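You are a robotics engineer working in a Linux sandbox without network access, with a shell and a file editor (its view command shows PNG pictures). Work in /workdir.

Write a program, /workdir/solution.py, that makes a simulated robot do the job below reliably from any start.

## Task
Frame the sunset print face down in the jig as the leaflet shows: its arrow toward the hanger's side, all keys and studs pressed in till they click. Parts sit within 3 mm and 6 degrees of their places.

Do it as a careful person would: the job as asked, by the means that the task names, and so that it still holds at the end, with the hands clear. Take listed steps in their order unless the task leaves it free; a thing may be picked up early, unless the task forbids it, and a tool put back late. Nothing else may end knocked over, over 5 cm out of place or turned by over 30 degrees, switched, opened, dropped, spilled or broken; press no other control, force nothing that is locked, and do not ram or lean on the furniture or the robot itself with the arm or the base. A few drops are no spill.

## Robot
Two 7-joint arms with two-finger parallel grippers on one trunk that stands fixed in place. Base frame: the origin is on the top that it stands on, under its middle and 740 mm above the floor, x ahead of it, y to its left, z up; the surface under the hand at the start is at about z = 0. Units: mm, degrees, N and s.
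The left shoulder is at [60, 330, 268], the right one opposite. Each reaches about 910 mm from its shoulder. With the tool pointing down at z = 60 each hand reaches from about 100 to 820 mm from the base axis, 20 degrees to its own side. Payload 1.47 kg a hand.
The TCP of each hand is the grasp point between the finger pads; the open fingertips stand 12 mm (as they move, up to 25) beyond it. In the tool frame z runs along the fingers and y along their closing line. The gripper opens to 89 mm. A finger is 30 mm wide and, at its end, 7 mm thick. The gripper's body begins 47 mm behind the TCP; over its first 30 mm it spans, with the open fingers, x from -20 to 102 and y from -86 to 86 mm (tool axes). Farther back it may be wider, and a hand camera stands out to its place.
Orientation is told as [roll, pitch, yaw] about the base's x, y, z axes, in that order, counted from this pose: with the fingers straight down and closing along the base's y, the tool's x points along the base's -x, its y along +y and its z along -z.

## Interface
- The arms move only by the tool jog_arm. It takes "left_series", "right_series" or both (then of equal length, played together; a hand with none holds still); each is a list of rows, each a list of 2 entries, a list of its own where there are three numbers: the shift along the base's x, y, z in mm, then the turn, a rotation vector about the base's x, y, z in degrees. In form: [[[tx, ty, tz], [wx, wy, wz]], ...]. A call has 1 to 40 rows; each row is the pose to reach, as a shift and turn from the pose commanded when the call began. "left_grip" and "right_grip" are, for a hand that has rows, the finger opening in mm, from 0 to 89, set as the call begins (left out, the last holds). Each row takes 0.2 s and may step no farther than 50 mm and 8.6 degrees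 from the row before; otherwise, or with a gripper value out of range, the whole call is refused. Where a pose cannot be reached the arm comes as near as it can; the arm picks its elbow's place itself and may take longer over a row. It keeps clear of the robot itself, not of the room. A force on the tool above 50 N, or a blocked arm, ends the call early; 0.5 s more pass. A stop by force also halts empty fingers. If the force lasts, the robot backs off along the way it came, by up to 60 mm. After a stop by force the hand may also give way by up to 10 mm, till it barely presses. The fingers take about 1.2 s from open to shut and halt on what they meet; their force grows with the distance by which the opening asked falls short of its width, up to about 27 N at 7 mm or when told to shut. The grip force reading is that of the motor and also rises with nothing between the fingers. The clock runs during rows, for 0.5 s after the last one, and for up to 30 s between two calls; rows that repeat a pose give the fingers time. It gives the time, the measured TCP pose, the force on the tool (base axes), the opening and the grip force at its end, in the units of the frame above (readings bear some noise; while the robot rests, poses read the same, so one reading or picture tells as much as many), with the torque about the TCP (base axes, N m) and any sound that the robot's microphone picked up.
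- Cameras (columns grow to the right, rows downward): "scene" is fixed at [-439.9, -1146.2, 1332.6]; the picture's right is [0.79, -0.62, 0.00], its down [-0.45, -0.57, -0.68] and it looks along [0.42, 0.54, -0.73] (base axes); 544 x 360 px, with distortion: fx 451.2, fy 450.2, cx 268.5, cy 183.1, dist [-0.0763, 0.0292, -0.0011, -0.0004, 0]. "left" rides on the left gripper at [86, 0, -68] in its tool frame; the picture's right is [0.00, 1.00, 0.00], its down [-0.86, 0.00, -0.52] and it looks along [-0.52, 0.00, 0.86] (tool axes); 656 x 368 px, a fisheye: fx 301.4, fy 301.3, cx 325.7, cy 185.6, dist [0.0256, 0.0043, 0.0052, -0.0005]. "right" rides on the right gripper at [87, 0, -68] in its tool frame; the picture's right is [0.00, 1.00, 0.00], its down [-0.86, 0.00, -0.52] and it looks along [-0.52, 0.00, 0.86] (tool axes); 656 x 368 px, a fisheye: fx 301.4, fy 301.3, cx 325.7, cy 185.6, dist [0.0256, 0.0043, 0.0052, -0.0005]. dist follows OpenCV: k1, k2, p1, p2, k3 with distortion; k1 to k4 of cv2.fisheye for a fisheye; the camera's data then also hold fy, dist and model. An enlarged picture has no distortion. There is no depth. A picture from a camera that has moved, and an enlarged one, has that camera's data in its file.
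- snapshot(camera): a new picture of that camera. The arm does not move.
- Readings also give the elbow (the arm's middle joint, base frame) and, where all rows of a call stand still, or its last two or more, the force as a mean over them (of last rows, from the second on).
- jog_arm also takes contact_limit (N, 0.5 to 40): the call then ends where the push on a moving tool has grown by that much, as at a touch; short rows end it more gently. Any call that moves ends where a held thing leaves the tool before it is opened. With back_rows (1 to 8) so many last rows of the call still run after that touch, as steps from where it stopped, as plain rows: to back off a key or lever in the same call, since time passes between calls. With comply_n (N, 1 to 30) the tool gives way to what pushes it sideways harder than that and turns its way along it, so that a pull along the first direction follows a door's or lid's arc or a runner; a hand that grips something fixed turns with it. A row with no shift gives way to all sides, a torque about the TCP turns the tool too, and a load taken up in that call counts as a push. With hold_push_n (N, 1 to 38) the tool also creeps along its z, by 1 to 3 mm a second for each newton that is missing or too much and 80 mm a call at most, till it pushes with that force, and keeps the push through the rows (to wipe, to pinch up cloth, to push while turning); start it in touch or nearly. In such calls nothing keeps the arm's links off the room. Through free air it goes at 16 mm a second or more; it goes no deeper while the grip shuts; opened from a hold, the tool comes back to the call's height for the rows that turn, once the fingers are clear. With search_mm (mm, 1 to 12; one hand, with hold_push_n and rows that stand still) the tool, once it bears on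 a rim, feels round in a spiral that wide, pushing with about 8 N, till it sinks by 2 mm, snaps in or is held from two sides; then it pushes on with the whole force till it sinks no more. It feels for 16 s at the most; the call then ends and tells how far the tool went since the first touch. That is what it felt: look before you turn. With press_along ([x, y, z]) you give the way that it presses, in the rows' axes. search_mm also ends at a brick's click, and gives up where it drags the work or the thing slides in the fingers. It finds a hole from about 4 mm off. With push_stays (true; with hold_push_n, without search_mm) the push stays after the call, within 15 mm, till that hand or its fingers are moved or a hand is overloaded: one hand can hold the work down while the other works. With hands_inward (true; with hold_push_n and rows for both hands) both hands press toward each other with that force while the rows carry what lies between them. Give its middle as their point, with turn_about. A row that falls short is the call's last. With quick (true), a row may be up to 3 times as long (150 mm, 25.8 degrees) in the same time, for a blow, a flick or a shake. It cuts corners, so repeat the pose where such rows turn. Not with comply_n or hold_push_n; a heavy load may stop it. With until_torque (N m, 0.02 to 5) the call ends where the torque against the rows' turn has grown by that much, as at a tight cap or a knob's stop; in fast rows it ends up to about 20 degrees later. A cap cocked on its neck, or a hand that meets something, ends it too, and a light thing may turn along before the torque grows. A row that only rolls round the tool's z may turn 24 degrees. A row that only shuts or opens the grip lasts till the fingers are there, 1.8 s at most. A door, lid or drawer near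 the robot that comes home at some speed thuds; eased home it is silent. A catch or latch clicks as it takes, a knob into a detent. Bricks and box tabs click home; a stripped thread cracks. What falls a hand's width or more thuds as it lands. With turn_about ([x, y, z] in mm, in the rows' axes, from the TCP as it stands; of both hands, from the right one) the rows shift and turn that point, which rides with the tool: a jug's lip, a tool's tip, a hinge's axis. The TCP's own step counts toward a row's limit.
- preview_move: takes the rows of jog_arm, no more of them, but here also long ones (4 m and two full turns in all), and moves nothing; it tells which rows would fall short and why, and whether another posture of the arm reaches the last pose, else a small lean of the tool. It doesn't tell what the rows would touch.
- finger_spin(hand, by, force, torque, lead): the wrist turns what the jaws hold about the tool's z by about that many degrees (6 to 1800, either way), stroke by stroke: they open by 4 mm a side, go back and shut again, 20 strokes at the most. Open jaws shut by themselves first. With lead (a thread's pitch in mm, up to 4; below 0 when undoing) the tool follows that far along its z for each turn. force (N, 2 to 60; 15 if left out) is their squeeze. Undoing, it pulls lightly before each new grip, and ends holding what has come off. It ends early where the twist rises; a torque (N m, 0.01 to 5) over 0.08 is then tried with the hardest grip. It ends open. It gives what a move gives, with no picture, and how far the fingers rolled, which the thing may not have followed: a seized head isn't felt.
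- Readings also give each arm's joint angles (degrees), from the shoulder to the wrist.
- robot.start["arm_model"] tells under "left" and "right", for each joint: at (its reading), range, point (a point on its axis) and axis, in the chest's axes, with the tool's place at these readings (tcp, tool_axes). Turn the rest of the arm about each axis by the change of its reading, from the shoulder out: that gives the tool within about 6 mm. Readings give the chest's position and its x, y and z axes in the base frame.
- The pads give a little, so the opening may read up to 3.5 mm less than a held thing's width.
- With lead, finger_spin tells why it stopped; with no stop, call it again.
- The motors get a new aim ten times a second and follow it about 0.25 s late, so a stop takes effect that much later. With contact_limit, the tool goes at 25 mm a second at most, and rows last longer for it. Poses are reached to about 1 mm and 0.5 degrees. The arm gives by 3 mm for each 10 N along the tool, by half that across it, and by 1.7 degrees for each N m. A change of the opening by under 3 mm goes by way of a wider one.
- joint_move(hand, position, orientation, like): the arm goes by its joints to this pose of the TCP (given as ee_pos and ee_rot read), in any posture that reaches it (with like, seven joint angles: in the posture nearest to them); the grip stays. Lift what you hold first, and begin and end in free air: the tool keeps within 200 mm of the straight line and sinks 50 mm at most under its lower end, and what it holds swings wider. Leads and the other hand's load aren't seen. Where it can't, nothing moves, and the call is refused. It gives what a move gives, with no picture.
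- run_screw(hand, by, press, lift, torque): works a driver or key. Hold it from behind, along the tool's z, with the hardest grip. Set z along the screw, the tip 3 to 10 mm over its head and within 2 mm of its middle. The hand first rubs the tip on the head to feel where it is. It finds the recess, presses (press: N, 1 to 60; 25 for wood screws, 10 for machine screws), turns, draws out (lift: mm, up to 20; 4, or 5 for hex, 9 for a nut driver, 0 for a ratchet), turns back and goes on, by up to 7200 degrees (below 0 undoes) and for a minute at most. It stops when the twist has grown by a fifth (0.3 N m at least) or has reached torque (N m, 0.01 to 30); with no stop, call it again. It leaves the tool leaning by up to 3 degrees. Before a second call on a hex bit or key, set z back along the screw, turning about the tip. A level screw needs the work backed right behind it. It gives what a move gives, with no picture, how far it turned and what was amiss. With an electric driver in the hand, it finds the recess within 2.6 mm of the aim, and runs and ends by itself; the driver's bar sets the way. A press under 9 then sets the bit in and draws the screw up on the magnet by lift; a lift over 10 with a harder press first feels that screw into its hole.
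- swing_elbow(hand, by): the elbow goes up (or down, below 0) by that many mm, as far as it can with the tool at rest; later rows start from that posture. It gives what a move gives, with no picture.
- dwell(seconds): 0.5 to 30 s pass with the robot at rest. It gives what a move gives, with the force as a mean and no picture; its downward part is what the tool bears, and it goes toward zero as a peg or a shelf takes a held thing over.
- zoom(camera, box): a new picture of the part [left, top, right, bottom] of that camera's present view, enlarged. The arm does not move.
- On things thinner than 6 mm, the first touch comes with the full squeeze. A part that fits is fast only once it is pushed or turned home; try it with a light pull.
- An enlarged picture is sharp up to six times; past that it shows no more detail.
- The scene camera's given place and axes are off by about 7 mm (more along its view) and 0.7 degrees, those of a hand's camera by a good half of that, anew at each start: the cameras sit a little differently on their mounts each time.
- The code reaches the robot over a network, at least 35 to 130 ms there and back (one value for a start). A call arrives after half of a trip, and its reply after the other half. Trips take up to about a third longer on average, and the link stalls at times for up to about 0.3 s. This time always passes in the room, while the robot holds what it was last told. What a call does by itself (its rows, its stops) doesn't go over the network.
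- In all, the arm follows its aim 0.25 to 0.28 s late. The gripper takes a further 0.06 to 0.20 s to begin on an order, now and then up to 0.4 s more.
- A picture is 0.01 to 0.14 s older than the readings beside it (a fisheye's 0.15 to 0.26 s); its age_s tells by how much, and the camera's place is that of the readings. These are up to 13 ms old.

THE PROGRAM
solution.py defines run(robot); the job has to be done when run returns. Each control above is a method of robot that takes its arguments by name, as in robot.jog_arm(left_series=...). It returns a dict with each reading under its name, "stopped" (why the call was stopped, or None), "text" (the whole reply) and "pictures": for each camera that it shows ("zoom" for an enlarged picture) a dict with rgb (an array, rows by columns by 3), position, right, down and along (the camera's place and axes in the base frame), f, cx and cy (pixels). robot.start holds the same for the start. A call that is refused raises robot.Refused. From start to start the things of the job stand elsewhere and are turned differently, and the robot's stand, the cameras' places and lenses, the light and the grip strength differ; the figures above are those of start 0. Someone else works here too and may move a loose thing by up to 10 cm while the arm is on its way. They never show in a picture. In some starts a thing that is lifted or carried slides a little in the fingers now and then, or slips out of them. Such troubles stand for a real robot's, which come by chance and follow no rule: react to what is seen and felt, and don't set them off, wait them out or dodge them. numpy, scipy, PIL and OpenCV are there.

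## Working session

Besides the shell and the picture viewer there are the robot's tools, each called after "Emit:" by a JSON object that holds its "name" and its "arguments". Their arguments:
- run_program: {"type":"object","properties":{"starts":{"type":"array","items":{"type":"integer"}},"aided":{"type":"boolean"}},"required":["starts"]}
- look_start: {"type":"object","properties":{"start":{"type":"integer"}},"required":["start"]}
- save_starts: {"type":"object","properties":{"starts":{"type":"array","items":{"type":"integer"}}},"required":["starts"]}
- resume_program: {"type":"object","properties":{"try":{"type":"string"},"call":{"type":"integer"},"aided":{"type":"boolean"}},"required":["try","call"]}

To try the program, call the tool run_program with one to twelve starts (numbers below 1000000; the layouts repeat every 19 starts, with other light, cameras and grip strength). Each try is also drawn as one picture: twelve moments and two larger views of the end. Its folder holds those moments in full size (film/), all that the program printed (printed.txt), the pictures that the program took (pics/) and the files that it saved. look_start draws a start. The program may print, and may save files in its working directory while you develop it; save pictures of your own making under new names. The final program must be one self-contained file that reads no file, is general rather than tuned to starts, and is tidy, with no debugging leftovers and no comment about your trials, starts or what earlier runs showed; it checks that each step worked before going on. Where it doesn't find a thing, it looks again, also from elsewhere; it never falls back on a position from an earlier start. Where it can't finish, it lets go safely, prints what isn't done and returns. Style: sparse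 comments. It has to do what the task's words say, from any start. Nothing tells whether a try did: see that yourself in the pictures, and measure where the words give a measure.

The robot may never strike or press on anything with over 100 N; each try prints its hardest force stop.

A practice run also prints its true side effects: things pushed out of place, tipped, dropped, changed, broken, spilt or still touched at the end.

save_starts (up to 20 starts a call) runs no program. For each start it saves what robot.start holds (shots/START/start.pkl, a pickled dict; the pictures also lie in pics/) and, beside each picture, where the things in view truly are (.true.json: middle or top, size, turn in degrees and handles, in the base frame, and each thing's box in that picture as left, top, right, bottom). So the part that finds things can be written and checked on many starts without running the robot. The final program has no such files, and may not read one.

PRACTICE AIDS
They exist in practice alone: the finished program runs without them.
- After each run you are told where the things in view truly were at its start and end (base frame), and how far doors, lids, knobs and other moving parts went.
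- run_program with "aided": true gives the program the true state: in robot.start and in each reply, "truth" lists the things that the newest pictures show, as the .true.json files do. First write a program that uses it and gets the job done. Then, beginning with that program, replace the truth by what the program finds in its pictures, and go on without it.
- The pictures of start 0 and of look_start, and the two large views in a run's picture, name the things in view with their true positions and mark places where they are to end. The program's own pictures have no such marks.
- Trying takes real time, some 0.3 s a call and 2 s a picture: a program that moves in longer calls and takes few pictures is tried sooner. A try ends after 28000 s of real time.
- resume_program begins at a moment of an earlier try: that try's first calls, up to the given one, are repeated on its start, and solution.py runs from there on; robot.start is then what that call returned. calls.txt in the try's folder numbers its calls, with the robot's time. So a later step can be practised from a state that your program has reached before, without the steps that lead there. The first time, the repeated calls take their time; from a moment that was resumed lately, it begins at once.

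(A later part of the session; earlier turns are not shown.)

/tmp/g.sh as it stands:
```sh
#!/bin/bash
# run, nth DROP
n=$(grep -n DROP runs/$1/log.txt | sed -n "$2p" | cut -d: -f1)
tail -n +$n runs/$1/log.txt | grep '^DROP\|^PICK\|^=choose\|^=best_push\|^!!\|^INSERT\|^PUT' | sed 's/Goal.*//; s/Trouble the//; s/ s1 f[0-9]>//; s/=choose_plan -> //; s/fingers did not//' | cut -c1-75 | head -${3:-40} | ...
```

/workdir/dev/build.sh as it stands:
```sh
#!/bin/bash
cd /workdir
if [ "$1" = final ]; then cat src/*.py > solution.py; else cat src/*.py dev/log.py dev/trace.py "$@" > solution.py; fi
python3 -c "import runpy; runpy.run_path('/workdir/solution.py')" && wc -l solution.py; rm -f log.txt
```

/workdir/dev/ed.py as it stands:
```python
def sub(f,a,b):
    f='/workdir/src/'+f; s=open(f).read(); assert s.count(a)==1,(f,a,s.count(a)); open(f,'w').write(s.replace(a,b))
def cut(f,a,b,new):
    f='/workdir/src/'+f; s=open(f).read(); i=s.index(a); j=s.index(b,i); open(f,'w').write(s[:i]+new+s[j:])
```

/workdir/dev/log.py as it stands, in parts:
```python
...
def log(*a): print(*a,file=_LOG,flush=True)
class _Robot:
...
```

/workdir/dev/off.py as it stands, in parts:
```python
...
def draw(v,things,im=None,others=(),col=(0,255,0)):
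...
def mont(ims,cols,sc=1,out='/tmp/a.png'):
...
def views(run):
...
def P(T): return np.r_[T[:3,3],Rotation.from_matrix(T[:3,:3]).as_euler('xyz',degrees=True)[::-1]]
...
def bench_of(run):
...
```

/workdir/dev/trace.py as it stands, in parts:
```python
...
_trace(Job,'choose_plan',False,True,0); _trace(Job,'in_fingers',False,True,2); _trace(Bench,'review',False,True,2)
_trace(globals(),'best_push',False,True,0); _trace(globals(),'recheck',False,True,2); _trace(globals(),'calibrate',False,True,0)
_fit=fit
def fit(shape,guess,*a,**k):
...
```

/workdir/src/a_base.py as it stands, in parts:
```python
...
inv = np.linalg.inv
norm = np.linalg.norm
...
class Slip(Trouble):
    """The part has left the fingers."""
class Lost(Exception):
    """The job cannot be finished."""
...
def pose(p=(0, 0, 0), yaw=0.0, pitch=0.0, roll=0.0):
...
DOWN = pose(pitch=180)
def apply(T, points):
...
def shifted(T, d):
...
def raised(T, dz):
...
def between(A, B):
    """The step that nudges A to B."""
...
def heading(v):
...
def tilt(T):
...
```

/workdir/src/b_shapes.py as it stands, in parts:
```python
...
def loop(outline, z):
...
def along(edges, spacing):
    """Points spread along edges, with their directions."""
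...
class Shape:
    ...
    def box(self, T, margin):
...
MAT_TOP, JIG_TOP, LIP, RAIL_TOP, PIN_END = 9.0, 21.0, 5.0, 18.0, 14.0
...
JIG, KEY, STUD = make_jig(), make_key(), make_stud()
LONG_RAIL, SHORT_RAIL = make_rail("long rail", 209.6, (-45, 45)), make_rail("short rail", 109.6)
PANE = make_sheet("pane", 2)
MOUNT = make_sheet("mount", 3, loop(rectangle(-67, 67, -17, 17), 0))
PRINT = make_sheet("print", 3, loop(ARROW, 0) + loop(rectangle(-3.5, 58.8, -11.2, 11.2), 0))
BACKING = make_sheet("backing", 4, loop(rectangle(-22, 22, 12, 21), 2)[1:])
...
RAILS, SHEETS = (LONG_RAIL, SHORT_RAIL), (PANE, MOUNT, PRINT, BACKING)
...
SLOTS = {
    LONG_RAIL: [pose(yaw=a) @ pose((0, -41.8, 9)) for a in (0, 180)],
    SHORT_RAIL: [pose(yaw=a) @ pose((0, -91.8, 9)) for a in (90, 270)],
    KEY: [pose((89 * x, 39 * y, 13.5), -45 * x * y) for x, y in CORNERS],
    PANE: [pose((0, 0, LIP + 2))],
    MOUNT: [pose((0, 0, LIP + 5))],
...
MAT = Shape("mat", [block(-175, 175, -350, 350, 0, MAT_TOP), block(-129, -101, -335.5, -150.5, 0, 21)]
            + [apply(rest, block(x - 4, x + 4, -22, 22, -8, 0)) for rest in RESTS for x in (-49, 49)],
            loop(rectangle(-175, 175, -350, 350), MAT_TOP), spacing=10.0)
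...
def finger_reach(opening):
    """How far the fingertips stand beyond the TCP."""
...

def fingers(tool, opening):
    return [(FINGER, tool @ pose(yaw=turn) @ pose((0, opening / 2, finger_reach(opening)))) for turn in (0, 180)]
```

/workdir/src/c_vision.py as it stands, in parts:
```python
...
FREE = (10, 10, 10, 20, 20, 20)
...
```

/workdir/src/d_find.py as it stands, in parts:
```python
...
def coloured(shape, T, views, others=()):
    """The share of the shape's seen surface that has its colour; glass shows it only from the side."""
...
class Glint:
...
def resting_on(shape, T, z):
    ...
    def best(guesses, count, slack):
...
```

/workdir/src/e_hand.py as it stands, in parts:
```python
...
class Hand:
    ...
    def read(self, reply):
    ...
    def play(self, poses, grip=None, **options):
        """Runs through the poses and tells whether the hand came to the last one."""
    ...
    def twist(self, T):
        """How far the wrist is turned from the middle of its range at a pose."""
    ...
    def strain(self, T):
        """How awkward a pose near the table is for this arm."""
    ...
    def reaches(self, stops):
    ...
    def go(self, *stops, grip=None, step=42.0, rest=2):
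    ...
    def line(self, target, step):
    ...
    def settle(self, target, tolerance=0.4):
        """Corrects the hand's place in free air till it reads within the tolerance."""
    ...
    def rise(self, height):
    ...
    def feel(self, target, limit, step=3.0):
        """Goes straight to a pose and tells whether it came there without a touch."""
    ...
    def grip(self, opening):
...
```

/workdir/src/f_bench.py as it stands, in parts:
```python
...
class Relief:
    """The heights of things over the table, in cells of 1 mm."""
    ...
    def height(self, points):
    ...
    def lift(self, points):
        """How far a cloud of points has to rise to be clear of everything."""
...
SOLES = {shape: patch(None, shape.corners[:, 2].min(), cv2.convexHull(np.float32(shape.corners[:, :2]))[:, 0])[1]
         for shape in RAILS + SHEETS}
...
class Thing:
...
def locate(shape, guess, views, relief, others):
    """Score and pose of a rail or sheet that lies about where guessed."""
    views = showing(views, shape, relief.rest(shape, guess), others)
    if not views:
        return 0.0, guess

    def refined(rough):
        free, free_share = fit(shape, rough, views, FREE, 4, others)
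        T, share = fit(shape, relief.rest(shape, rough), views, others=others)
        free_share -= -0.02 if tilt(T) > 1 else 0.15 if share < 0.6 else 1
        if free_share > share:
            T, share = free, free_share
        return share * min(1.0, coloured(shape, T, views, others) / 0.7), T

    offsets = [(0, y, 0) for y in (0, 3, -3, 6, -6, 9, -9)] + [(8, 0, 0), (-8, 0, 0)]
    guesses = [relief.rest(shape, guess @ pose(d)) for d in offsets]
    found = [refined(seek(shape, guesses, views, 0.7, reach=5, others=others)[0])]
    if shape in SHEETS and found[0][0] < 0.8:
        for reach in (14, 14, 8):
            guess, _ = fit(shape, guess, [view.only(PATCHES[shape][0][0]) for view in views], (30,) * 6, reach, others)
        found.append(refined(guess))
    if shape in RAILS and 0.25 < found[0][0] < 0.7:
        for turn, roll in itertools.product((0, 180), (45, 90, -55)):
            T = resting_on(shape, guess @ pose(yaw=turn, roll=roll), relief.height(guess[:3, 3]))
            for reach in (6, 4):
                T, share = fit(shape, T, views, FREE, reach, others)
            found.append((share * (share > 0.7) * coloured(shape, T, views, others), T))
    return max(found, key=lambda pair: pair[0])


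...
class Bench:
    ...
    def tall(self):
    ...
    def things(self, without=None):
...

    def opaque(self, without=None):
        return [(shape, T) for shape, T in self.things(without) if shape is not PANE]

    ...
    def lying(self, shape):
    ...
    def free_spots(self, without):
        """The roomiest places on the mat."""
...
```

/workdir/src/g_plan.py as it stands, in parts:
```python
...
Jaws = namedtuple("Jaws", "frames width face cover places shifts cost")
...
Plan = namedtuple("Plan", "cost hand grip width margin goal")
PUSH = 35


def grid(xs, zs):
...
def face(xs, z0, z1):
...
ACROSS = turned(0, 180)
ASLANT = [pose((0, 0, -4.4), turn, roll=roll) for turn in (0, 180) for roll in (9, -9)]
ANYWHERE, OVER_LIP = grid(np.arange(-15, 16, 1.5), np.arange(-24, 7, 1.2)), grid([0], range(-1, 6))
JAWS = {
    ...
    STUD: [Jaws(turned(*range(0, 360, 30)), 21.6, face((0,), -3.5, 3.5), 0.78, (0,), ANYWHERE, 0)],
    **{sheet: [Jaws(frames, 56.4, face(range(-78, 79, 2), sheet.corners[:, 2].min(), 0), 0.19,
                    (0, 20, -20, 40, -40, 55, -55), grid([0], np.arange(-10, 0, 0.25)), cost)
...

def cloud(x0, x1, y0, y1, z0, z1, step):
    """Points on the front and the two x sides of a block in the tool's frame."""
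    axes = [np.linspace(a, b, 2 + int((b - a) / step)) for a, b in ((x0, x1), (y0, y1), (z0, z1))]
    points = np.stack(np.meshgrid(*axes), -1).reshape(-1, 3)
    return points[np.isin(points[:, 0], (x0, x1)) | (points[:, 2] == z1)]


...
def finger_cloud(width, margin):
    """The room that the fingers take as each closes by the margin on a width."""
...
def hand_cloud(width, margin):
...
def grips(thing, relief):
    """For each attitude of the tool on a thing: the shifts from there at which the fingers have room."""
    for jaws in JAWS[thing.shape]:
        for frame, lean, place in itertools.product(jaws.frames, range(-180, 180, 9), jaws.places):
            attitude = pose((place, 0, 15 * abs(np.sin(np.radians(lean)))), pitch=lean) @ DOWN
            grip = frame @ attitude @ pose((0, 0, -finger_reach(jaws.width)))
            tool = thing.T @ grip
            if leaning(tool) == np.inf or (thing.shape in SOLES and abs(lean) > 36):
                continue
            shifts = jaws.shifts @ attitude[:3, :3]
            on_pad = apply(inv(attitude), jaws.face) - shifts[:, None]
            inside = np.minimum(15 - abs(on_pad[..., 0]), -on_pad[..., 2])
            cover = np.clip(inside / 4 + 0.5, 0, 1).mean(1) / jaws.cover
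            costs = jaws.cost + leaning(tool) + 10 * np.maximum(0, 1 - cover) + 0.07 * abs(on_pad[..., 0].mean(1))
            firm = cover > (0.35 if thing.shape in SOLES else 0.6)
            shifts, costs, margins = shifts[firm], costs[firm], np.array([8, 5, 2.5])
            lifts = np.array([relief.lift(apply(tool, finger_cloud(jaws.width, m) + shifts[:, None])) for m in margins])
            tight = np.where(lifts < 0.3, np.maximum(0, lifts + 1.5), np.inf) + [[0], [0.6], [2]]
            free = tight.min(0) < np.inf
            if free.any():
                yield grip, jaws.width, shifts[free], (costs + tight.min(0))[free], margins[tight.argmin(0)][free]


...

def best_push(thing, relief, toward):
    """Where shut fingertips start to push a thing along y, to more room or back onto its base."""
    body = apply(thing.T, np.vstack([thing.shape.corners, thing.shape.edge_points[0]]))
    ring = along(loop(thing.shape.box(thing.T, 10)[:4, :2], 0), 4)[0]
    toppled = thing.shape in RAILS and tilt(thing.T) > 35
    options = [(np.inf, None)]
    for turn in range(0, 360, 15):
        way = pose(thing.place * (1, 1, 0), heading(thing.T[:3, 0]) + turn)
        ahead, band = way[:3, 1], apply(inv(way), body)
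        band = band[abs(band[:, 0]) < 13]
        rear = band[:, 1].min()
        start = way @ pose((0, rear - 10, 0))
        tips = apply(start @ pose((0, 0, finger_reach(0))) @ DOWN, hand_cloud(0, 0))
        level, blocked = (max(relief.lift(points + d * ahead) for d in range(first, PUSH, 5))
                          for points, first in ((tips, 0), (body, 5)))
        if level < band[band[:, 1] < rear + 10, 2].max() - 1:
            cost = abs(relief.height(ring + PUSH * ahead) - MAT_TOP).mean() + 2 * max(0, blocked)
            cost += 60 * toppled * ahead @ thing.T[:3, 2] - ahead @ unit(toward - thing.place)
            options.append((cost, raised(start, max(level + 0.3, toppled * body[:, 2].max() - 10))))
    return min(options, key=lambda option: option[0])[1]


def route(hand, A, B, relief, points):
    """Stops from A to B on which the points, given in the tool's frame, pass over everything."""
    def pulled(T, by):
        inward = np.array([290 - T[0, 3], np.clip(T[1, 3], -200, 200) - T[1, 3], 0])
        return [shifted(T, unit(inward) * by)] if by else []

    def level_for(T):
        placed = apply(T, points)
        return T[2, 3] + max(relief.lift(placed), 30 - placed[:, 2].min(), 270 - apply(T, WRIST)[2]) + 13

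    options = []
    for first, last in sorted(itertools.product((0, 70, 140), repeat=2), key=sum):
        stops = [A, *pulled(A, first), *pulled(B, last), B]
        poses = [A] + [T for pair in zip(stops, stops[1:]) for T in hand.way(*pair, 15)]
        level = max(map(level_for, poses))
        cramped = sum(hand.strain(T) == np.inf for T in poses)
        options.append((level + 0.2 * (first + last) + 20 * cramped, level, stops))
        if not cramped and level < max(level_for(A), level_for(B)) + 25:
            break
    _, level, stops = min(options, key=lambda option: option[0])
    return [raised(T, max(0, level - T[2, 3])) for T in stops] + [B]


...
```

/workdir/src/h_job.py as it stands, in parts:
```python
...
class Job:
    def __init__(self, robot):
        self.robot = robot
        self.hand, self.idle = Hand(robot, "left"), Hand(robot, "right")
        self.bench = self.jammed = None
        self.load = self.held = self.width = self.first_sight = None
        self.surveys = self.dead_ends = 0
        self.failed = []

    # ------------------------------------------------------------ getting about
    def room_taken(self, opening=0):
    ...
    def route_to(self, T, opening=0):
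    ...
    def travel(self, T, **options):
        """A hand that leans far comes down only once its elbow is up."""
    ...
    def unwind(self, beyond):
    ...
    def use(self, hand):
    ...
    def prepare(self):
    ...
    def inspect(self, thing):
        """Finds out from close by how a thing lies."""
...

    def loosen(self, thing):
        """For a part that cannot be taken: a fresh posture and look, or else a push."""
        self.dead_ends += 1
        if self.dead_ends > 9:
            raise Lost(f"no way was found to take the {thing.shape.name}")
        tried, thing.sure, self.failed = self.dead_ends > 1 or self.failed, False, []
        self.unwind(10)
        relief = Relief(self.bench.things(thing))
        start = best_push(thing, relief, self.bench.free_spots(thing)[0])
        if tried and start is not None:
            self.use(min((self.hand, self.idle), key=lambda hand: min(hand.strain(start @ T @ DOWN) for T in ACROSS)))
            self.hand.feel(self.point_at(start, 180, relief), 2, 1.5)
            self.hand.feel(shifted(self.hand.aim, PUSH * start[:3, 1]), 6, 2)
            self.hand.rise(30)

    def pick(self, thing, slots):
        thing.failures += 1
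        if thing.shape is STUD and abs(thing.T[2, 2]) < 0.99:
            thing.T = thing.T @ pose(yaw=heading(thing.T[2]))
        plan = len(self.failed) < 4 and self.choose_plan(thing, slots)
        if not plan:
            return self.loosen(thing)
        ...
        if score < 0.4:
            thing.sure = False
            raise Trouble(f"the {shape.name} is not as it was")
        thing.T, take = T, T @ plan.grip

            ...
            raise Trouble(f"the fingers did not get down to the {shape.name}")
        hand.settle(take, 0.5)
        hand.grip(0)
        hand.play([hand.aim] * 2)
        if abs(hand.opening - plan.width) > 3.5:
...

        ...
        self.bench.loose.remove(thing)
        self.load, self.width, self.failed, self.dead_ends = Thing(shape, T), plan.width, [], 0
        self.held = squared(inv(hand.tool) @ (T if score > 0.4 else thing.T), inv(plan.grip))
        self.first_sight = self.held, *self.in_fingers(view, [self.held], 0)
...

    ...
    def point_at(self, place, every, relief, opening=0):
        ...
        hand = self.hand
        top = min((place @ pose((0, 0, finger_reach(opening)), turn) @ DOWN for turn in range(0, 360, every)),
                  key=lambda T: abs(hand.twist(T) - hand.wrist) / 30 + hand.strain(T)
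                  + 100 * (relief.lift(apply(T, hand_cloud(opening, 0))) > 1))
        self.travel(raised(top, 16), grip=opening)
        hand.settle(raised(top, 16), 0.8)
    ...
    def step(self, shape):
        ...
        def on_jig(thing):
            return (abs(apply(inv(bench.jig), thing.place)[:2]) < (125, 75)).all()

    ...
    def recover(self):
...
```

```bash
cd /workdir && sed -n '470,486p' runs/020_start146/calls.txt | cut -c1-150; cat > /tmp/x1.py <<'E'

def run(robot):
    robot=_Robot(robot)
    if 'pictures' not in robot.start or 'left' not in robot.start['pictures']:
        robot.start=dict(robot.start,pictures=robot.r.snapshot(camera='left')['pictures'])
    h=Hand(robot,'left')
    def at(x,y,z,pitch=0): return pose((x,y,z),90,pitch)@DOWN
    h.rise(30)
    th=Thing(PANE,pose((306.8,-43.5,11),89.5))
    for name,op,deep,opt in (('a',61,0,{}),('b',61,1,{}),('c',61,2,{}),('d',66,1,{}),('e',61,0,dict(hold_push_n=6)),('f',61,3.5,{})):
        h.go(at(306.5,-80,50),grip=op); h.settle(at(306.5,-80,36),0.4)
        h.feel(raised(h.aim,-9),2,1); z=h.tool[2,3]
        h.play([raised(h.aim,-deep)]*2); f=h.force[2]
        if opt: h.play([h.aim]*8,0,**opt)
        else: h.grip(0)
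        h.play([h.aim]*2); o=h.opening; g=h.force[2]; z2=h.tool[2,3]
        base=h.aim
        h.play(h.line(raised(h.aim,8),2)); o2=h.opening
        h.play(h.line(base,2)); h.grip(64); h.rise(20)
        print(name,op,deep,'touch',z,'F',f,'->',o,g,z2,'lifted',o2)
E
dev/build.sh /tmp/x1.py
```

```text
470 1023.9 s jog_arm
471 1024.0 s zoom
472 1025.5 s jog_arm
473 1027.5 s jog_arm
474 1028.3 s jog_arm
475 1029.2 s jog_arm
476 1030.0 s jog_arm
477 1030.8 s jog_arm
478 1031.6 s jog_arm
479 1032.4 s jog_arm
480 1033.2 s jog_arm
481 1034.1 s jog_arm
482 1034.9 s jog_arm
483 1037.9 s jog_arm
484 1038.9 s jog_arm
485 1041.1 s jog_arm
486 1043.0 s jog_arm
1916 solution.py
```

```bash
cd /workdir && /tmp/g.sh 020_start147 1 34; /tmp/g.sh 020_start150 1 24;  /tmp/g.sh 020_start151 1 40; /tmp/g.sh 020_start152 1 46;  /tmp/g.sh 020_start145 1 12; /tmp/g.sh 020_start148 1 16; /tmp/g.sh 020_start149 1 8
```

```text
DROP long rail edge [330. 102.  57. -89.   0.   0.] | !! step Slip a part was let go for practice | 
PICK <long rail [188.2 -2.1 17.9 91.5 0. -0. ] | Plan(c1.0 right w26 m8.0 tip[ 0. 0. -1.]  | INSERT  | !! inspect  long rail is not where it was | !! inspect  long rail is not where it was | !! inspect  long rail is not where it was | !! inspect  long rail is not where it was | !! inspect  long rail is not where it was | !! inspect  long rail is not where it was | 
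PICK <long rail [292.3 100.3 17.9 93.3 -0. -0. ] | Plan(c1.9 right w26 m8.0 tip[ 0. 0. -1.]  | !! pick   close on the long rail | !! inspect  long rail is not where it was | 
PICK <long rail [295.2 100.4 17.9 93.3 0. -0. ] | Plan(c2.1 right w26 m8.0 tip[ 0. 0. -1.]  | !! pick   close on the long rail | !! inspect  long rail is not where it was | 
PICK <long rail [297.3 100.6 17.9 93.5 0. -0. ] | Plan(c1.1 left w26 m8.0 tip[ 0. 0. -1.]  | !! pick   close on the long rail | 
PICK <long rail [299.5 100.2 17.9 93.4 0. -0. ] | Plan(c1.6 left w26 m8.0 tip[ 0. 0. -1.]  | !! pick   close on the long rail | 
PICK <long rail [301.6 100.8 17.9 93.3 0. -0. ] | =best_push -> [324.58 102.18 9.27 93.35 0. 0. ] | !! inspect  long rail is not where it was | !! inspect  long rail is not where it was | 
PICK <long rail [289.2 100. 17.9 93.8 0. -0. ] | Plan(c1.9 right w26 m8.0 tip[ 0. 0. -1.]  | !! pick   close on the long rail | !! inspect  long rail is not where it was | !! inspect  long rail is not where it was | 

DROP long rail roll [359. -64.  60. -49.   0. -35.] | !! step Slip a part was let go for practice | 
PICK <long rail [205.2 215.4 18. -90. 0.1 0. ] | =choose_plan -> | =best_push -> [ 177.47 318.67 9.4 -164.98 0. 0. ] | !! inspect  long rail is not where it was | 
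PICK <long rail [333.8 -74.8 17.6 105.9 -0.1 -0. ] | Plan(c0.3 left w26 m8.0 tip[ 0. 0. -1.]  | !! pick   close on the long rail | 
PICK <long rail [335.6 -74. 17.7 105.8 -0.1 -0. ] | Plan(c1.5 left w26 m8.0 tip[-18. 0. -1.]  | !! pick   close on the long rail | 
PICK <long rail [338. -73.7 17.6 105.3 -0.1 -0. ] | Plan(c1.6 left w26 m8.0 tip[18. 0. -1.]  | !! pick   close on the long rail | 
PICK <long rail [333.1 -53.5 24.6 -74.9 -0.2 -7.8] | Plan(c0.7 left w26 m8.0 tip[ 0. 0. -1.]  | !! pick   close on the long rail | 
PICK <long rail [325.8 -77.1 17.7 105.1 -0.1 -0. ] | =best_push -> [298.15 -93.15 8.95 -59.85 0. 0. ] | 
PICK <long rail [205.3 215.2 18. -90. 0.1 -0. ] | Plan(c3.1 left w26 m8.0 tip[0. 0. 1.3]  | INSERT  | !! inspect  long rail is not where it was | 

DROP short rail edge [491.  46.  59.  95.   0.   0.] | !! step Slip a part was let go for practice | 
PICK <short rail [ 441.9 -196.5 18. 0.3 -0. 0. ] | Plan(c0.1 right w26 m8.0 tip[ 0. 0. -1.]  | !! step Slip a part slipped out of the fingers | 
PICK <short rail [ 436.4 -165. 18. 0.2 -0. 0. ] | Plan(c0.1 right w26 m8.0 tip[ 0. 0. -1.]  | !! step Slip a part slipped out of the fingers | 
PICK <short rail [ 426.6 -121. 18. -0.5 -0. 0. ] | Plan(c0.1 right w26 m8.0 tip[ 0. 0. -1.]  | !! pick  short rail is not as it was | 
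PICK <short rail [ 347.6 -127.4 18. -0.7 -0. 0. ] | Plan(c0.1 right w26 m8.0 tip[ 0. 0. -1.]  | INSERT  | 
PICK <short rail [506.5 47.8 22.5 96. -0.5 91.1] | =choose_plan -> | =best_push -> [513.25 -16.54 30.84 6.01 0. 0. ] | 
PICK <short rail [506.3 47.7 22.4 96. -0.5 91.1] | =choose_plan -> | =best_push -> [512.98 -16.64 30.83 5.98 0. 0. ] | 
PICK <short rail [505.6 56.8 22.3 95.8 -0.5 90.9] | =choose_plan -> | =best_push -> [512.1 -7.55 30.67 5.8 0. 0. ] | 
PICK <short rail [505.6 64.6 22.4 96. -0.6 91. ] | =choose_plan -> | =best_push -> [512.31 0.26 30.78 5.96 0. 0. ] | 
PICK <short rail [505.9 72.9 20.6 96. -0.2 90.2] | =choose_plan -> | =best_push -> [512.74 8.46 28.71 6.04 0. 0. ] | !! inspect  short rail is not where it was | 
PICK <short rail [505.3 81.8 21.1 96. 0.1 90. ] | =choose_plan -> | =best_push -> [512.09 17.33 29.11 5.98 0. 0. ] | 
PICK <short rail [504.7 92.8 20.9 96.3 -0.2 90.1] | =choose_plan -> | =best_push -> [511.75 28.48 29. 6.29 0. 0. ] | 
PICK <short rail [502.3 102.9 20.7 96.2 0.1 90.1] | =choose_plan -> | =best_push -> [521.16 104.92 29.23 96.21 0. 0. ] | 
PICK <short rail [505.1 102.2 20.9 91.5 0.2 90.1] | 

DROP long rail roll [274.  25.  65. -14.   0. -35.] | !! step Slip a part was let go for practice | 
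PICK <long rail [205.1 -85. 17.9 -90. 0. 0. ] | Plan(c0.2 right w26 m8.0 tip[ 0. 0. -1.]  | INSERT  | !! insert  long rail does not go in | INSERT  | !! insert  long rail does not go in | PUT_DOWN  | 
PICK <long rail [ 258.7 -124.1 17.9 -135.4 0. -0. ] | Plan(c0.1 right w26 m8.0 tip[ 0. 0. -1.]  | INSERT  | !! insert  long rail does not go in | INSERT  | !! insert  long rail does not go in | PUT_DOWN  | 
PICK <long rail [ 258.5 -125.3 17.9 -135.4 0. -0. ] | Plan(c0.1 right w26 m8.0 tip[ 0. 0. -1.]  | INSERT  | !! insert  long rail does not go in | INSERT  | !! insert  long rail does not go in | PUT_DOWN  | 
PICK <long rail [ 258.3 -125.3 17.9 -135.2 0. -0. ] | Plan(c0.1 right w26 m8.0 tip[ 0. 0. -1.]  | INSERT  | !! insert  long rail does not go in | INSERT  | !! insert  long rail does not go in | PUT_DOWN  | 
PICK <long rail [ 259.2 -124.5 18. -135.2 0. 0. ] | Plan(c0.1 right w26 m8.0 tip[ 0. 0. -1.]  | INSERT  | !! insert  long rail does not go in | INSERT  | !! insert  long rail does not go in | PUT_DOWN  | 
PICK <long rail [ 259.1 -124.9 17.9 -135.3 0. 0. ] | Plan(c0.1 right w26 m8.0 tip[ 0. 0. -1.]  | INSERT  | !! insert  long rail does not go in | INSERT  | !! insert  long rail does not go in | PUT_DOWN  | 
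PICK <long rail [ 259.9 -124.6 17.9 -135.2 0. -0. ] | Plan(c0.1 right w26 m8.0 tip[ 0. 0. -1.]  | 

DROP long rail roll [260. 111.  60. -27.  -0.  35.] | !! step Slip a part was let go for practice | 
PICK <long rail [ 181.3 -301.5 17.9 106.4 0. -0. ] | Plan(c14.3 right w26 m8.0 tip[-52. 0. 3.6]  | INSERT  | 
PICK <long rail [253.2 117.3 20. -28.3 -2.7 -0.6] | Plan(c0.4 right w26 m8.0 tip[ 0. 0. -1.]  | INSERT  | !! secure  long rail is not seated | 
PICK <long rail [369.1 5.6 32.3 -90.4 -1.9 -2.8] | Plan(c0.3 right w26 m8.0 tip[ 0. 0. -1.]  | INSERT  | 

DROP long rail roll [271. 203.  61.  -4.   0.  35.] | !! step Slip a part was let go for practice | 
PICK <long rail [270.3 207. 27.7 -7. -6.1 0.2] | Plan(c1.2 right w26 m8.0 tip[ 0. 0. -1.]  | INSERT  | 
PICK <long rail [ 71.7 -158.3 9. 37.7 -0. -0. ] | Plan(c5.7 left w26 m8.0 tip[18. 0. 1.3]  | INSERT  | 
PICK <short rail [ 403.1 -85.5 18. -127. 0. 0. ] | Plan(c0.3 left w26 m8.0 tip[ 0. 0. -1.]  | 
DROP short rail roll [271. 203.  60. -49.   0.  35.] | !! step Slip a part was let go for practice | 
PICK <short rail [273.2 203.6 17.9 -49. -0. 0. ] | Plan(c0.1 left w26 m8.0 tip[ 0. 0. -1.]  | INSERT  | 
PICK <short rail [ 492.4 -196.7 18.1 2.7 -0. 0. ] | 

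DROP short rail roll [262.  65.  60.  -4.   0.  35.] | !! step Slip a part was let go for practice | 
PICK <short rail [262.8 68.4 18. -3.8 -0. -0. ] | Plan(c0.2 left w26 m8.0 tip[ 0. 0. -1.]  | INSERT  | 
PICK <short rail [ 363.2 -203.7 18.2 55.5 0. -0. ] | Plan(c1.5 left w26 m8.0 tip[ 0. 0. -1.]  | INSERT  | 
```

Emit:
{"name": "resume_program", "arguments": {"try": "020_start146", "call": 472}}

```text
start 146: the program crashed; ended at 1098 s after 52 calls; force stops 0; side effects: none; picture: runs/021_start146/film.png
truly, at the start (base frame, mm): framing jig middle [412.0, 65.0, 19.0], turned -90.0 degrees; long mitred rail middle [115.0, 162.0, 9.0], turned -98.0 degrees; short mitred rail middle [442.0, -124.0, 18.0], turned 0.0 degrees; long mitred rail middle [207.0, 65.0, 18.0], turned -90.0 degrees; short mitred rail middle [477.0, -218.0, 18.0], turned -97.0 degrees; narrow pane middle [303.0, 315.0, 18.0], turned -90.0 degrees; window mount middle [479.0, 315.0, 18.0], turned -90.0 degrees; sunset print middle [215.0, 315.0, 19.0], turned -90.0 degrees; frame backing middle [391.0, 315.0, 20.0], turned -90.0 degrees; butterfly key middle [173.0, -299.0, 7.0], turned -148.0 degrees; butterfly key middle [266.0, -145.0, 16.0], turned 163.0 degrees; butterfly key middle [66.0, -90.0, 7.0], turned 116.0 degrees; butterfly key middle [191.0, -82.0, 16.0], turned -36.0 degrees; press stud middle [175.0, -237.0, 19.0], turned -158.0 degrees; press stud middle [418.0, -298.0, 10.0], turned 5.0 degrees; press stud middle [338.0, -320.0, 10.0], turned -91.0 degrees
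truly, at the end (base frame, mm): framing jig middle [412.0, 65.0, 19.0], turned -90.0 degrees; long mitred rail middle [452.0, 65.0, 30.0], turned 90.0 degrees; short mitred rail middle [412.0, -24.0, 30.0], turned 0.0 degrees; long mitred rail middle [372.0, 65.0, 30.0], turned -90.0 degrees; short mitred rail middle [412.0, 155.0, 30.0], turned 180.0 degrees; narrow pane middle [307.0, -44.0, 10.0], turned 90.0 degrees; window mount middle [479.0, 315.0, 18.0], turned -90.0 degrees; sunset print middle [215.0, 315.0, 19.0], turned -90.0 degrees; frame backing middle [391.0, 315.0, 20.0], turned -90.0 degrees; butterfly key middle [451.0, 154.0, 35.0], turned -90.0 degrees; butterfly key middle [373.0, 155.0, 35.0], turned -179.0 degrees; butterfly key middle [451.0, -24.0, 35.0], turned 0.0 degrees; butterfly key middle [373.0, -24.0, 35.0], turned -89.0 degrees; press stud middle [175.0, -237.0, 19.0], turned -158.0 degrees; press stud middle [418.0, -298.0, 10.0], turned 5.0 degrees; press stud middle [338.0, -320.0, 10.0], turned -91.0 degrees
a 61 0 touch 30.0 F 0.1 -> 56.4 3.0 31.0 lifted 56.4
b 61 1 touch 29.8 F 2.9 -> 56.4 4.1 31.1 lifted 56.4
c 61 2 touch 30.0 F 3.5 -> 56.5 8.4 31.2 lifted 56.5
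Traceback (most recent call last):
  File "solution.py", line 1914, in run
    h.play(h.line(raised(h.aim,8),2)); o2=h.opening
    ~~~~~~^^^^^^^^^^^^^^^^^^^^^^^^^^^
  File "solution.py", line 759, in play
    raise Slip("a part slipped out of the fingers")
<run_path>.Slip: a part slipped out of the fingers
```

```bash
cd /workdir; for r in 147 150 152; do n=$(grep -n DROP runs/020_start$r/log.txt | head -1 | cut -d: -f1); tail -n +$n runs/020_start$r/log.txt | grep "=review" | head -4 | cut -c1-200; done
```

```text
=review [v18 v19] -> [<long rail [292.1 100.4 17.9 93.2 0. -0. ] s0 f0>]
=review [v24 v25] -> [<long rail [436.8 120.2 49. 90.1 0. -43.9] s0 f0>]
=review [v26 v27] -> [<long rail [430.1 159.3 61.1 88.8 1.6 -41.3] s0 f0>]
=review [v28 v29] -> [<long rail [292. 100.3 17.9 93.3 0. -0. ] s0 f0>]
=review [v18 v19] -> [<long rail [333.7 -74.9 17.6 105.9 -0.1 -0. ] s0 f0> <stud [296.3 16.2 20. -28.7 90. 178. ] s0 f0>]
=review [v20 v21] -> [<stud [295.7 16.3 20. -75.7 90. -46.7] s0 f0>]
=review [v22 v23] -> [<long rail [333.9 -74.8 17.6 105.9 -0.1 -0. ] s0 f0> <stud [296.3 16.2 20. -20.6 90. 4.3] s0 f0>]
=review [v24 v25] -> [<long rail [333.8 -74.8 17.6 105.9 -0.1 -0. ] s0 f0> <stud [296. 16.3 20. -18.5 90. 8.3] s0 f0>]
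=review [v18 v19] -> [<pane [303.4 165.2 19. -90.3 0. 0. ] s1 f0> <long rail [272.5 20.5 28.8 -13.9 -6.1 0.4] s0 f0>]
=review [v23 v24] -> [<print [216.8 166.9 20. -90.4 0. 0. ] s1 f0> <stud [ 113.6 -176.6 14. -0.7 0. 0. ] s1 f0>]
=review [v26 v27] -> [<stud [ 185.1 -264.5 15.5 178.9 0. -180. ] s0 f0> <stud [ 114.5 -178.5 14. -0.4 -0. 0. ] s1 f0> <key [ 172.3 -309.6 6.4 55.1 0. 0. ] s0 f0>]
=review [v28 v29] -> [<long rail [ 258.7 -124.1 17.9 -135.4 0. -0. ] s1 f0> <stud [ 189.8 -259. 20. 79.9 90. 0.5] s0 f0>]
```

```bash
cd /workdir && cat > /tmp/u3.py <<'E'
exec(open('/workdir/dev/off.py').read())
ims=[]
for run,ids,g in (('020_start150',(22,23),pose((333.7,-74.9,17.6),105.9)),('020_start147',(18,19),pose((292,100.4,17.9),93.2))):
    V=views(run); vs=[V[i] for i in ids]; best=(0,)
    print('flat',fit(LONG_RAIL,g,vs)[1])
    for turn in (0,180):
      for roll in (45,90,-55,180):
        G=resting_on(LONG_RAIL,g@pose(yaw=turn,roll=roll),9)
        T,s=fit(LONG_RAIL,G,vs,FREE,6); T2,s2=fit(LONG_RAIL,T,vs,FREE,4)
        print(turn,roll,round(s,2),P(T2),round(s2,2)); best=max(best,(s2,turn,roll,T2))
    ims+=[draw(v,[(LONG_RAIL,best[3])]) for v in vs]
mont(ims,2,0.7)
E
python3 /tmp/u3.py; grep -n "v23" runs/020_start150/log.txt | head -1
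```

```text
flat 0.5614365
0 45 0.46 [334.04 -74.73  21.83 105.85   0.02  44.69] 0.48
0 90 0.44 [336.58 -74.65  21.25 105.89   0.09  85.13] 0.46
0 -55 0.57 [331.2  -74.62  26.24 105.86  -0.08 -36.98] 0.58
0 180 0.48 [331.74 -76.33  11.58 105.91  -0.01 174.67] 0.53
180 45 0.42 [331.9  -75.28  26.   -74.25   0.15  33.1 ] 0.44
180 90 0.47 [335.26 -72.49  17.61 -74.2    0.06  92.5 ] 0.49
180 -55 0.46 [333.91 -74.33  28.33 -74.06   0.02 -57.3 ] 0.47
180 180 0.86 [333.82 -74.72  17.84 -74.12   0.07 178.57] 0.86
flat 0.55504066
0 45 0.58 [290.51  94.93  14.56  93.08  -0.31  44.1 ] 0.6
0 90 0.58 [296.13 102.13  23.11  93.09  -0.37  87.22] 0.57
0 -55 0.58 [289.52 100.63  25.56  93.16  -0.24 -36.48] 0.58
0 180 0.44 [ 286.81   97.68    7.77   93.12   -0.55 -171.79] 0.44
180 45 0.39 [289.6   99.31  23.87 -87.45   1.25  30.23] 0.38
180 90 0.54 [296.11 102.99  23.65 -86.9    0.32  93.04] 0.56
180 -55 0.47 [289.95  99.54  23.17 -86.91   0.35 -45.04] 0.49
180 180 0.98 [291.9  100.43  16.98 -86.84   0.26 178.07] 0.98
124:   #88 zoom v23 
```

View /tmp/a.png

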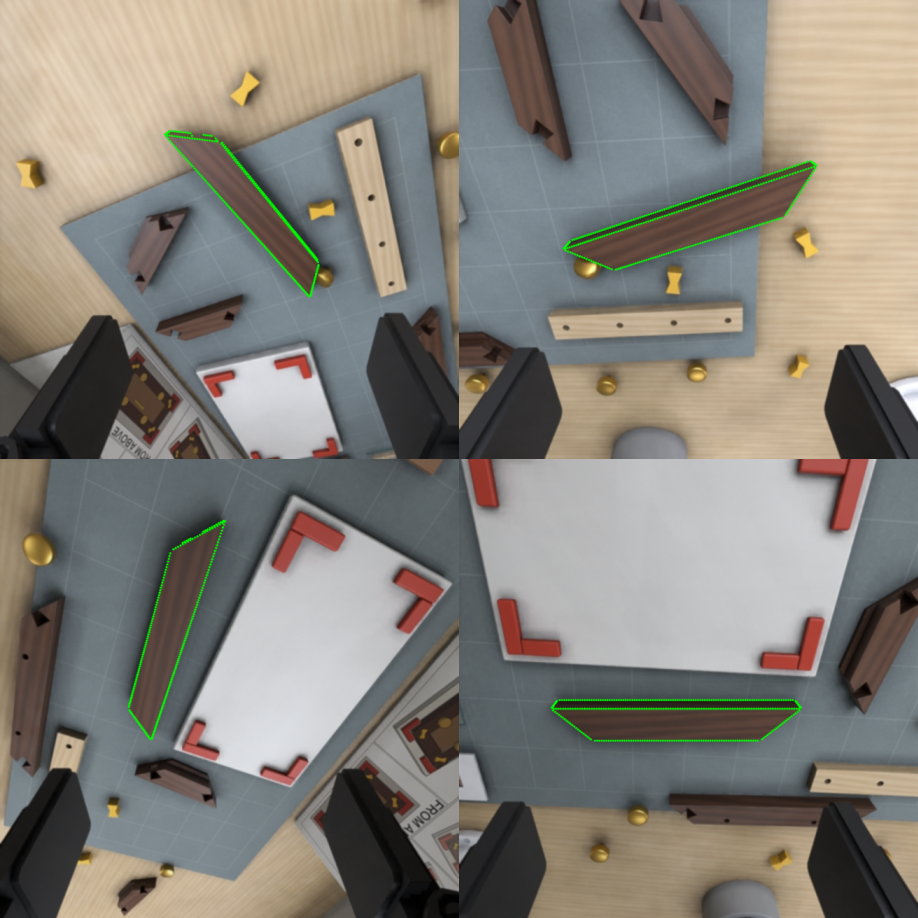

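```bash
cd /workdir && cat > /tmp/e3.py <<'E'
exec(open('/workdir/dev/ed.py').read())
cut('f_bench.py',"    if shape in RAILS and 0.25 < found","    return max(found, key","""    if shape in RAILS and 0.25 < found[0][0] < 0.7 and relief.height(guess[:3, 3]) < JIG_TOP + 8:
        for turn, roll in itertools.product((0, 180), (45, 90, 180, -55)):
            T = resting_on(shape, found[0][1] @ pose(yaw=turn, roll=roll), relief.height(guess[:3, 3]))
            for reach in (6, 4):
                T, share = fit(shape, T, views, FREE, reach, others)
            found.append((share * (share > 0.7) * coloured(shape, T, views, others), T))
""")
cut('g_plan.py',"    **{sheet: [Jaws(frames","}\n\n\ndef cloud","""    **{sheet: [Jaws(ACROSS, 56.4, face(range(-78, 79, 2), sheet.corners[:, 2].min(), 0), 0.19,
                    (0, 20, -20, 40, -40, 55, -55), grid([0], np.arange(-10, 0, 0.25)), 0)] for sheet in SHEETS},
""")
sub('g_plan.py',"ASLANT = [pose((0, 0, -4.4), turn, roll=roll) for turn in (0, 180) for roll in (9, -9)]\n","")
sub('g_plan.py',"PUSH = 35\n","")
sub('g_plan.py',"(0.35 if thing.shape in SOLES else 0.6)","(0.35 if thing.shape in RAILS else 0.6)")
cut('g_plan.py',"def best_push(","def route(hand",'''def sliding_ways(thing, relief, fixed):
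    """Ways for shut fingertips to push a thing clear of its neighbours, the best first."""
    body = apply(thing.T, np.vstack([thing.shape.corners, thing.shape.edge_points[0]]))
    around = np.vstack([body, along(loop(thing.shape.box(thing.T, 12)[:4, :2], 0), 1)[0]])
    ways = []
    for turn, length in itertools.product(range(0, 360, 90 if thing.shape in SOLES else 30), (30, 70, 120, 180)):
        frame = pose(thing.place * (1, 1, 0), heading(thing.T[:3, 0]) + turn)
        band = apply(inv(frame), body)
        band = band[abs(band[:, 0]) < 15]
        rear = band[:, 1].min()
        start, steps = frame @ pose((0, rear - 10, 0)), np.outer(range(0, length, 4), frame[:3, 1])
        level = relief.lift(apply(start @ FINGERTIPS, finger_cloud(0, 0)) + steps[:, None]).max()
        if level < band[band[:, 1] < rear + 20, 2].max() - 1 and fixed.lift(body + steps[:, None]).max() < 7.5:
            cost = abs(relief.height(around + steps[-1]) - MAT_TOP).mean() + 0.004 * length
            ways.append((cost, [shifted(start, step + (0, 0, level + 0.3)) for step in steps]))
    return [way for _, way in sorted(ways, key=lambda pair: pair[0])]


def rolling_ways(rail, relief):
    """The way for shut fingertips to roll a toppled rail over its lower edge, if there is room to fall."""
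    frame = pose(rail.place * (1, 1, 0), heading(rail.T[:3, 1] + 2 * rail.T[:3, 2]) + 90)
    _, y, z = apply(inv(frame) @ rail.T, rail.shape.corners).T
    edge = y[z < z.min() + 3].max()
    frame = frame @ pose((0, edge, z.min()))
    if relief.lift(apply(frame, SOLES[rail.shape] + (0, 15, 9))) > 14:
        return []
    tip = np.array([0, y.min() + 5 - edge, np.ptp(z) - 12])
    turns = np.linspace(0, np.degrees(np.arctan2(tip[1], tip[2])) - 14, 14)
    points = [tip - (0, back, 0) for back in (8, 5, 2)] + [apply(pose(roll=turn), tip) for turn in turns]
    return [[frame @ pose(point + (x, 0, 0), roll=30) for point in points] for x in (0, 20, -20)]


''')
sub('b_shapes.py',"def fingers(tool","FINGERTIPS = pose((0, 0, finger_reach(0))) @ DOWN\n\n\ndef fingers(tool")
sub('f_bench.py',"""    def opaque(self""","""    def fixed(self):
        return [*self.tall(), (MAT, self.mat), (JIG, self.jig), *((shape, self.jig @ slot) for shape, slot in self.fitted)]

    def opaque(self""")
cut('h_job.py',"    def loosen(self","    def pick(self",'''    def push_along(self, way, relief):
        """Runs shut fingertips along a way, if a hand can."""
        options = [(hand, [T @ turn @ FINGERTIPS for T in way]) for hand in (self.hand, self.idle) for turn in ACROSS]
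        for hand, tools in sorted(options, key=lambda option: max(map(option[0].strain, option[1]))):
            if all(hand.strain(T) < np.inf and relief.lift(apply(T, hand_cloud(0, 0))) < 0.4 for T in tools):
                self.use(hand)
                hand.grip(0)
                over = raised(tools[0], 20)
                if hand.reaches(self.route_to(over) + [tools[0], tools[-1]]):
                    self.travel(over)
                    hand.settle(over, 0.8)
                    hand.feel(tools[0], 2, 1.5)
                    hand.play(tools, contact_limit=7)
                    hand.rise(30)
                    return True
        return False

    def loosen(self, thing):
        """For a part that cannot be taken: first a fresh posture and look, then a push."""
        self.dead_ends += 1
        if self.dead_ends > 9:
            raise Lost(f"no way was found to take the {thing.shape.name}")
        relief = Relief(self.bench.things(thing))
        stuck = self.dead_ends > 1 or self.failed or not any(grips(thing, relief))
        thing.sure, self.failed = False, []
        self.unwind(10)
        ways = rolling_ways(thing, relief) if thing.shape in RAILS and tilt(thing.T) > 35 else []
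        for way in ways + sliding_ways(thing, relief, Relief(self.bench.fixed())) if stuck else ():
            if all(norm(between(way[0], start)) > 8 for start in self.pushed) and self.push_along(way, relief):
                self.pushed.append(way[0])
                thing.T = shifted(thing.T, between(way[1], way[-1])[:3] * (1, 1, 0))
                return

    def close_on(self, take, plan, relief):
        """A sheet that lies flat is pinched from nearby, with the fingertips on the ground."""
        hand = self.hand
        hand.settle(take, 0.5)
        if plan.width > 50 and relief.lift(apply(take, finger_cloud(plan.width, 2.5))) > -1:
            hand.grip(plan.width + 4.5)
            hand.feel(raised(take, -1.2), 2, 0.6)
        hand.grip(0)
        hand.play([hand.aim] * 2)
        return abs(hand.opening - plan.width) < 3.5

''')
cut('h_job.py',"        hand.settle(take, 0.5)\n        hand.grip(0)\n","            thing.sure = False\n            hand.grip(plan.width + 2","        if not self.close_on(take, plan, Relief(self.bench.things(thing))):\n")
sub('h_job.py',"        self.failed = []\n","        self.failed, self.pushed = [], []\n")
sub('h_job.py',"        self.load, self.width, self.failed, self.dead_ends = Thing(shape, T), plan.width, [], 0\n","        self.load, self.width = Thing(shape, T), plan.width\n        self.failed, self.pushed, self.dead_ends = [], [], 0\n")
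sub('h_job.py',"""            return (abs(apply(inv(bench.jig), thing.place)[:2]) < (125, 75)).all()""","""            points = apply(inv(bench.jig) @ thing.T, SOLES.get(thing.shape, thing.shape.corners))
            return (abs(points[:, :2]) < (120, 70)).all(1).any()""")
sub('h_job.py',"""        top = min((place @ pose((0, 0, finger_reach(opening)), turn) @ DOWN for turn in range(0, 360, every)),
                  key=lambda T: abs(hand.twist(T) - hand.wrist) / 30 + hand.strain(T)
                  + 100 * (relief.lift(apply(T, hand_cloud(opening, 0))) > 1))
""","""        top = min((place @ pose((0, 0, finger_reach(opening)), turn) @ DOWN for turn in range(0, 360, every)),
                  key=lambda T: abs(hand.twist(T) - hand.wrist) / 30 + min(hand.strain(T), 50)
                  + 100 * (relief.lift(apply(T, hand_cloud(opening, 0))) > 1))
""")
E
python3 /tmp/e3.py; sed -i "s/^_trace(globals(),'best_push',False,True,0); //" dev/trace.py; cat >> dev/trace.py <<'E'
_pa=Job.push_along
def _push(s,way,rel):
    r=_pa(s,way,rel); log('=best_push',P(way[0]).round(),len(way),r); return r
Job.push_along=_push
E
cat > dev/lay2.py <<'E'

# practice only: leaves one part in awkward places again and again
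def _assemble(s):
    r=np.random.default_rng(int(s.robot.start['pictures']['left']['rgb'].sum())); s.prepare(); b=s.bench
    sh=[LONG_RAIL,SHORT_RAIL,LONG_RAIL,SHORT_RAIL,PANE,PRINT,PANE,MOUNT][int(r.integers(8))]
    def deliver(stage):
        h=s.hand
        if s.robot.t>720: raise Lost('dev end')
        rel=Relief(b.things()); mode=r.choice(['flat','edge','edge']) if sh in SHEETS else r.choice(['edge','edge','roll'])
        for _ in range(30):
            spot=b.free_spots(None)[int(r.integers(2))]
            if mode=='flat': T=pose((*spot[:2],9+8),r.uniform(0,360))
            elif mode=='roll': T=pose((*spot[:2],60),r.uniform(0,360),0,-35)
            else:
                k=int(r.choice([0,0,0,1,1,2,3])); T=b.jig@pose(yaw=90*k)@pose((r.uniform(-40,40),-(75,125)[k%2]-(r.uniform(6,20) if sh in SHEETS else r.uniform(3,9)),0),r.choice([0,180])+r.uniform(-6,6))
            tool=T@inv(s.held); tool=raised(tool,max(0,rel.lift(apply(tool,np.vstack([s.room_taken(),hand_cloud(s.width,8)])))+(10 if sh in SHEETS else 20)))
            if tool[2,3]<110 and h.strain(tool)<3 and h.reaches(s.route_to(tool)): break
        log('DROP',sh.name,mode,P(tool@s.held).round(),int(s.robot.t)); s.last=tool[:3,3]
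        s.travel(tool); h.grip(s.width+16); h.play([h.aim]*3); h.rise(30); h.grip(0)
        raise Slip('let go')
    s.deliver=deliver; s.last=None; lying=b.lying
    while s.robot.t<900:
        try:
            if s.last is not None and not s.load and b.lying(sh):
                t=min(b.lying(sh),key=lambda t:norm(t.place-s.last)); s.unwind(65)
                s.pick(t,SLOTS[sh]) if t.sure else s.inspect(t); s.last=t.place
            else: s.step(sh)
        except (Trouble,s.robot.Refused) as e: s.recover()
    raise Lost('dev cap')
Job.assemble=_assemble
E
cat > /tmp/u3.py <<'E'
exec(open('/workdir/dev/off.py').read())
import time
b=bench_of('019_start139'); b.loose=b.lying(STUD)+b.lying(BACKING); b.fitted=[(s,T) for s in list(SLOTS)[:5] for T in SLOTS[s]]
rel=Relief(b.things()); fx=Relief(b.fixed())
for th in (Thing(PRINT,pose((324.1,228,23.4),-100.5,0,23.2)),Thing(PRINT,pose((440.5,-28.3,22.4),-175.8,0,-21.3)),Thing(PANE,pose((315,105,16),90,0,-14)),Thing(PRINT,pose((498.4,128,22.4),-93,0,-22)),Thing(SHORT_RAIL,pose((506,98,22.4),96,0,91)),Thing(KEY,pose((328,98,15.4),90))):
    t=time.time(); print(th.shape.name,[(P(w[0])[:4].round(),len(w)) for w in sliding_ways(th,rel,fx)[:3]],time.time()-t,any(grips(th,rel)))
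for roll,z in ((180,18),(90,22),(-68,24)):
    w=rolling_ways(Thing(LONG_RAIL,pose((260,100,z),90,0,roll)),fx)[0]; print([P(T)[[0,2]].round() for T in w[::3]+w[-1:]],P(w[0]),apply(w[0]@FINGERTIPS,(0,0,-100)))
E
python3 /tmp/u3.py
```

```text
print [(array([340., 315.,  21., 170.]), 45), (array([340., 315.,  21., 170.]), 30), (array([340., 315.,  17., 170.]), 8)] 0.01911330223083496 False
print [(array([528., -22.,  21.,  94.]), 18), (array([528., -22.,  21.,  94.]), 8)] 0.01875901222229004 False
pane [(array([315., 193.,   9., 180.]), 45), (array([315., 193.,   9., 180.]), 30), (array([315.,  17.,   9.,  -0.]), 30)] 0.026404857635498047 False
print [] 0.00962209701538086 False
short rail [(array([ 499.,  162.,   21., -174.]), 8), (array([ 499.,  162.,   21., -174.]), 18), (array([ 499.,  162.,   21., -174.]), 30)] 0.012419939041137695 False
key [] 0.02302861213684082 True
[array([281.,  15.]), array([273.,  15.]), array([269.,  24.]), array([262.,  31.]), array([253.,  35.]), array([244.,  35.]), array([241.,  35.])] [281. 100.  15.  90.   0.  30.] [343.1  100.   122.56]
[array([272.,  28.]), array([264.,  28.]), array([260.,  30.]), array([256.,  32.]), array([251.,  32.]), array([247.,  32.]), array([245.,  31.])] [272. 100.  28.  90.   0.  30.] [334.1  100.   135.56]
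[array([244.,  27.]), array([252.,  27.]), array([255.,  29.]), array([259.,  29.]), array([263.,  29.]), array([267.,  29.]), array([268.,  29.])] [243.82 100.    27.42 -90.     0.    30.  ] [181.72 100.   134.99]
```

```bash
cd /workdir && cat > /tmp/e4.py <<'E'
exec(open('/workdir/dev/ed.py').read())
sub('g_plan.py',"""    for turn, length in itertools.product(range(0, 360, 90 if thing.shape in SOLES else 30), (30, 70, 120, 180)):
        frame = pose(thing.place * (1, 1, 0), heading(thing.T[:3, 0]) + turn)
""","""    turns = range(0, 360, 90 if thing.shape in SOLES else 30)
    for turn, skew, aside, length in itertools.product(turns, (0, 7, -7), (0, 10, -10), (30, 70, 120, 180)):
        frame = pose(thing.place * (1, 1, 0), heading(thing.T[:3, 0]) + turn + skew) @ pose((aside, 0, 0))
""")
sub('g_plan.py',".mean() + 0.004 * length",".mean() + 0.004 * length + 0.05 * norm((skew, aside))")
E
python3 /tmp/e4.py; python3 /tmp/u3.py | head -6; dev/build.sh dev/lay2.py
```

```text
print [(array([351., 314.,  21., 162.]), 45), (array([351., 314.,  21., 162.]), 30), (array([341., 316.,  17., 162.]), 45)] 0.13975787162780762 False
print [(array([529., -11.,  27., 101.]), 30), (array([528.,  -1.,  28., 101.]), 30), (array([529., -11.,  27., 101.]), 18)] 0.11416101455688477 False
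pane [(array([316.,  15.,   9.,   7.]), 45), (array([326., 195.,  21., 173.]), 45), (array([316., 195.,   9., 173.]), 45)] 0.1157979965209961 False
print [] 0.10843634605407715 False
short rail [(array([ 499.,  162.,   21., -174.]), 8), (array([505.,  32.,  18.,  -1.]), 8), (array([507., 163.,   9., 179.]), 8)] 0.14557886123657227 False
key [(array([321., 121.,  21., 173.]), 30), (array([321.,  75.,  21.,   7.]), 30), (array([318., 119.,   9., 180.]), 45)] 0.3271353244781494 True
1972 solution.py
```

```bash
cd /workdir && cat >> /tmp/u3.py <<'E'
th=Thing(PRINT,pose((498.4,128,22.4),-93,0,-22)); body=apply(th.T,th.shape.edge_points[0])
print(P(b.mat),[(d,fx.lift(body+d*th.T[:3,0]).round(1)) for d in (0,10,30,70,-10,-30,-70)], apply(th.T,PRINT.corners))
E
python3 /tmp/u3.py | tail -8
```

```text
[347.34 115.29  -0.02   0.04  -0.02  -0.04] [(0, np.float64(8.9)), (10, np.float64(10.0)), (30, np.float64(10.8)), (70, np.float64(8.9)), (-10, np.float64(8.9)), (-30, np.float64(8.9)), (-70, np.float64(2.3))] [[475.3  207.47  30.16]
 [467.12  51.38  30.16]
 [519.25  48.65   9.07]
 [527.43 204.74   9.07]
 [476.43 207.41  32.95]
 [468.25  51.32  32.95]
 [520.37  48.59  11.85]
 [528.55 204.68  11.85]]
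```

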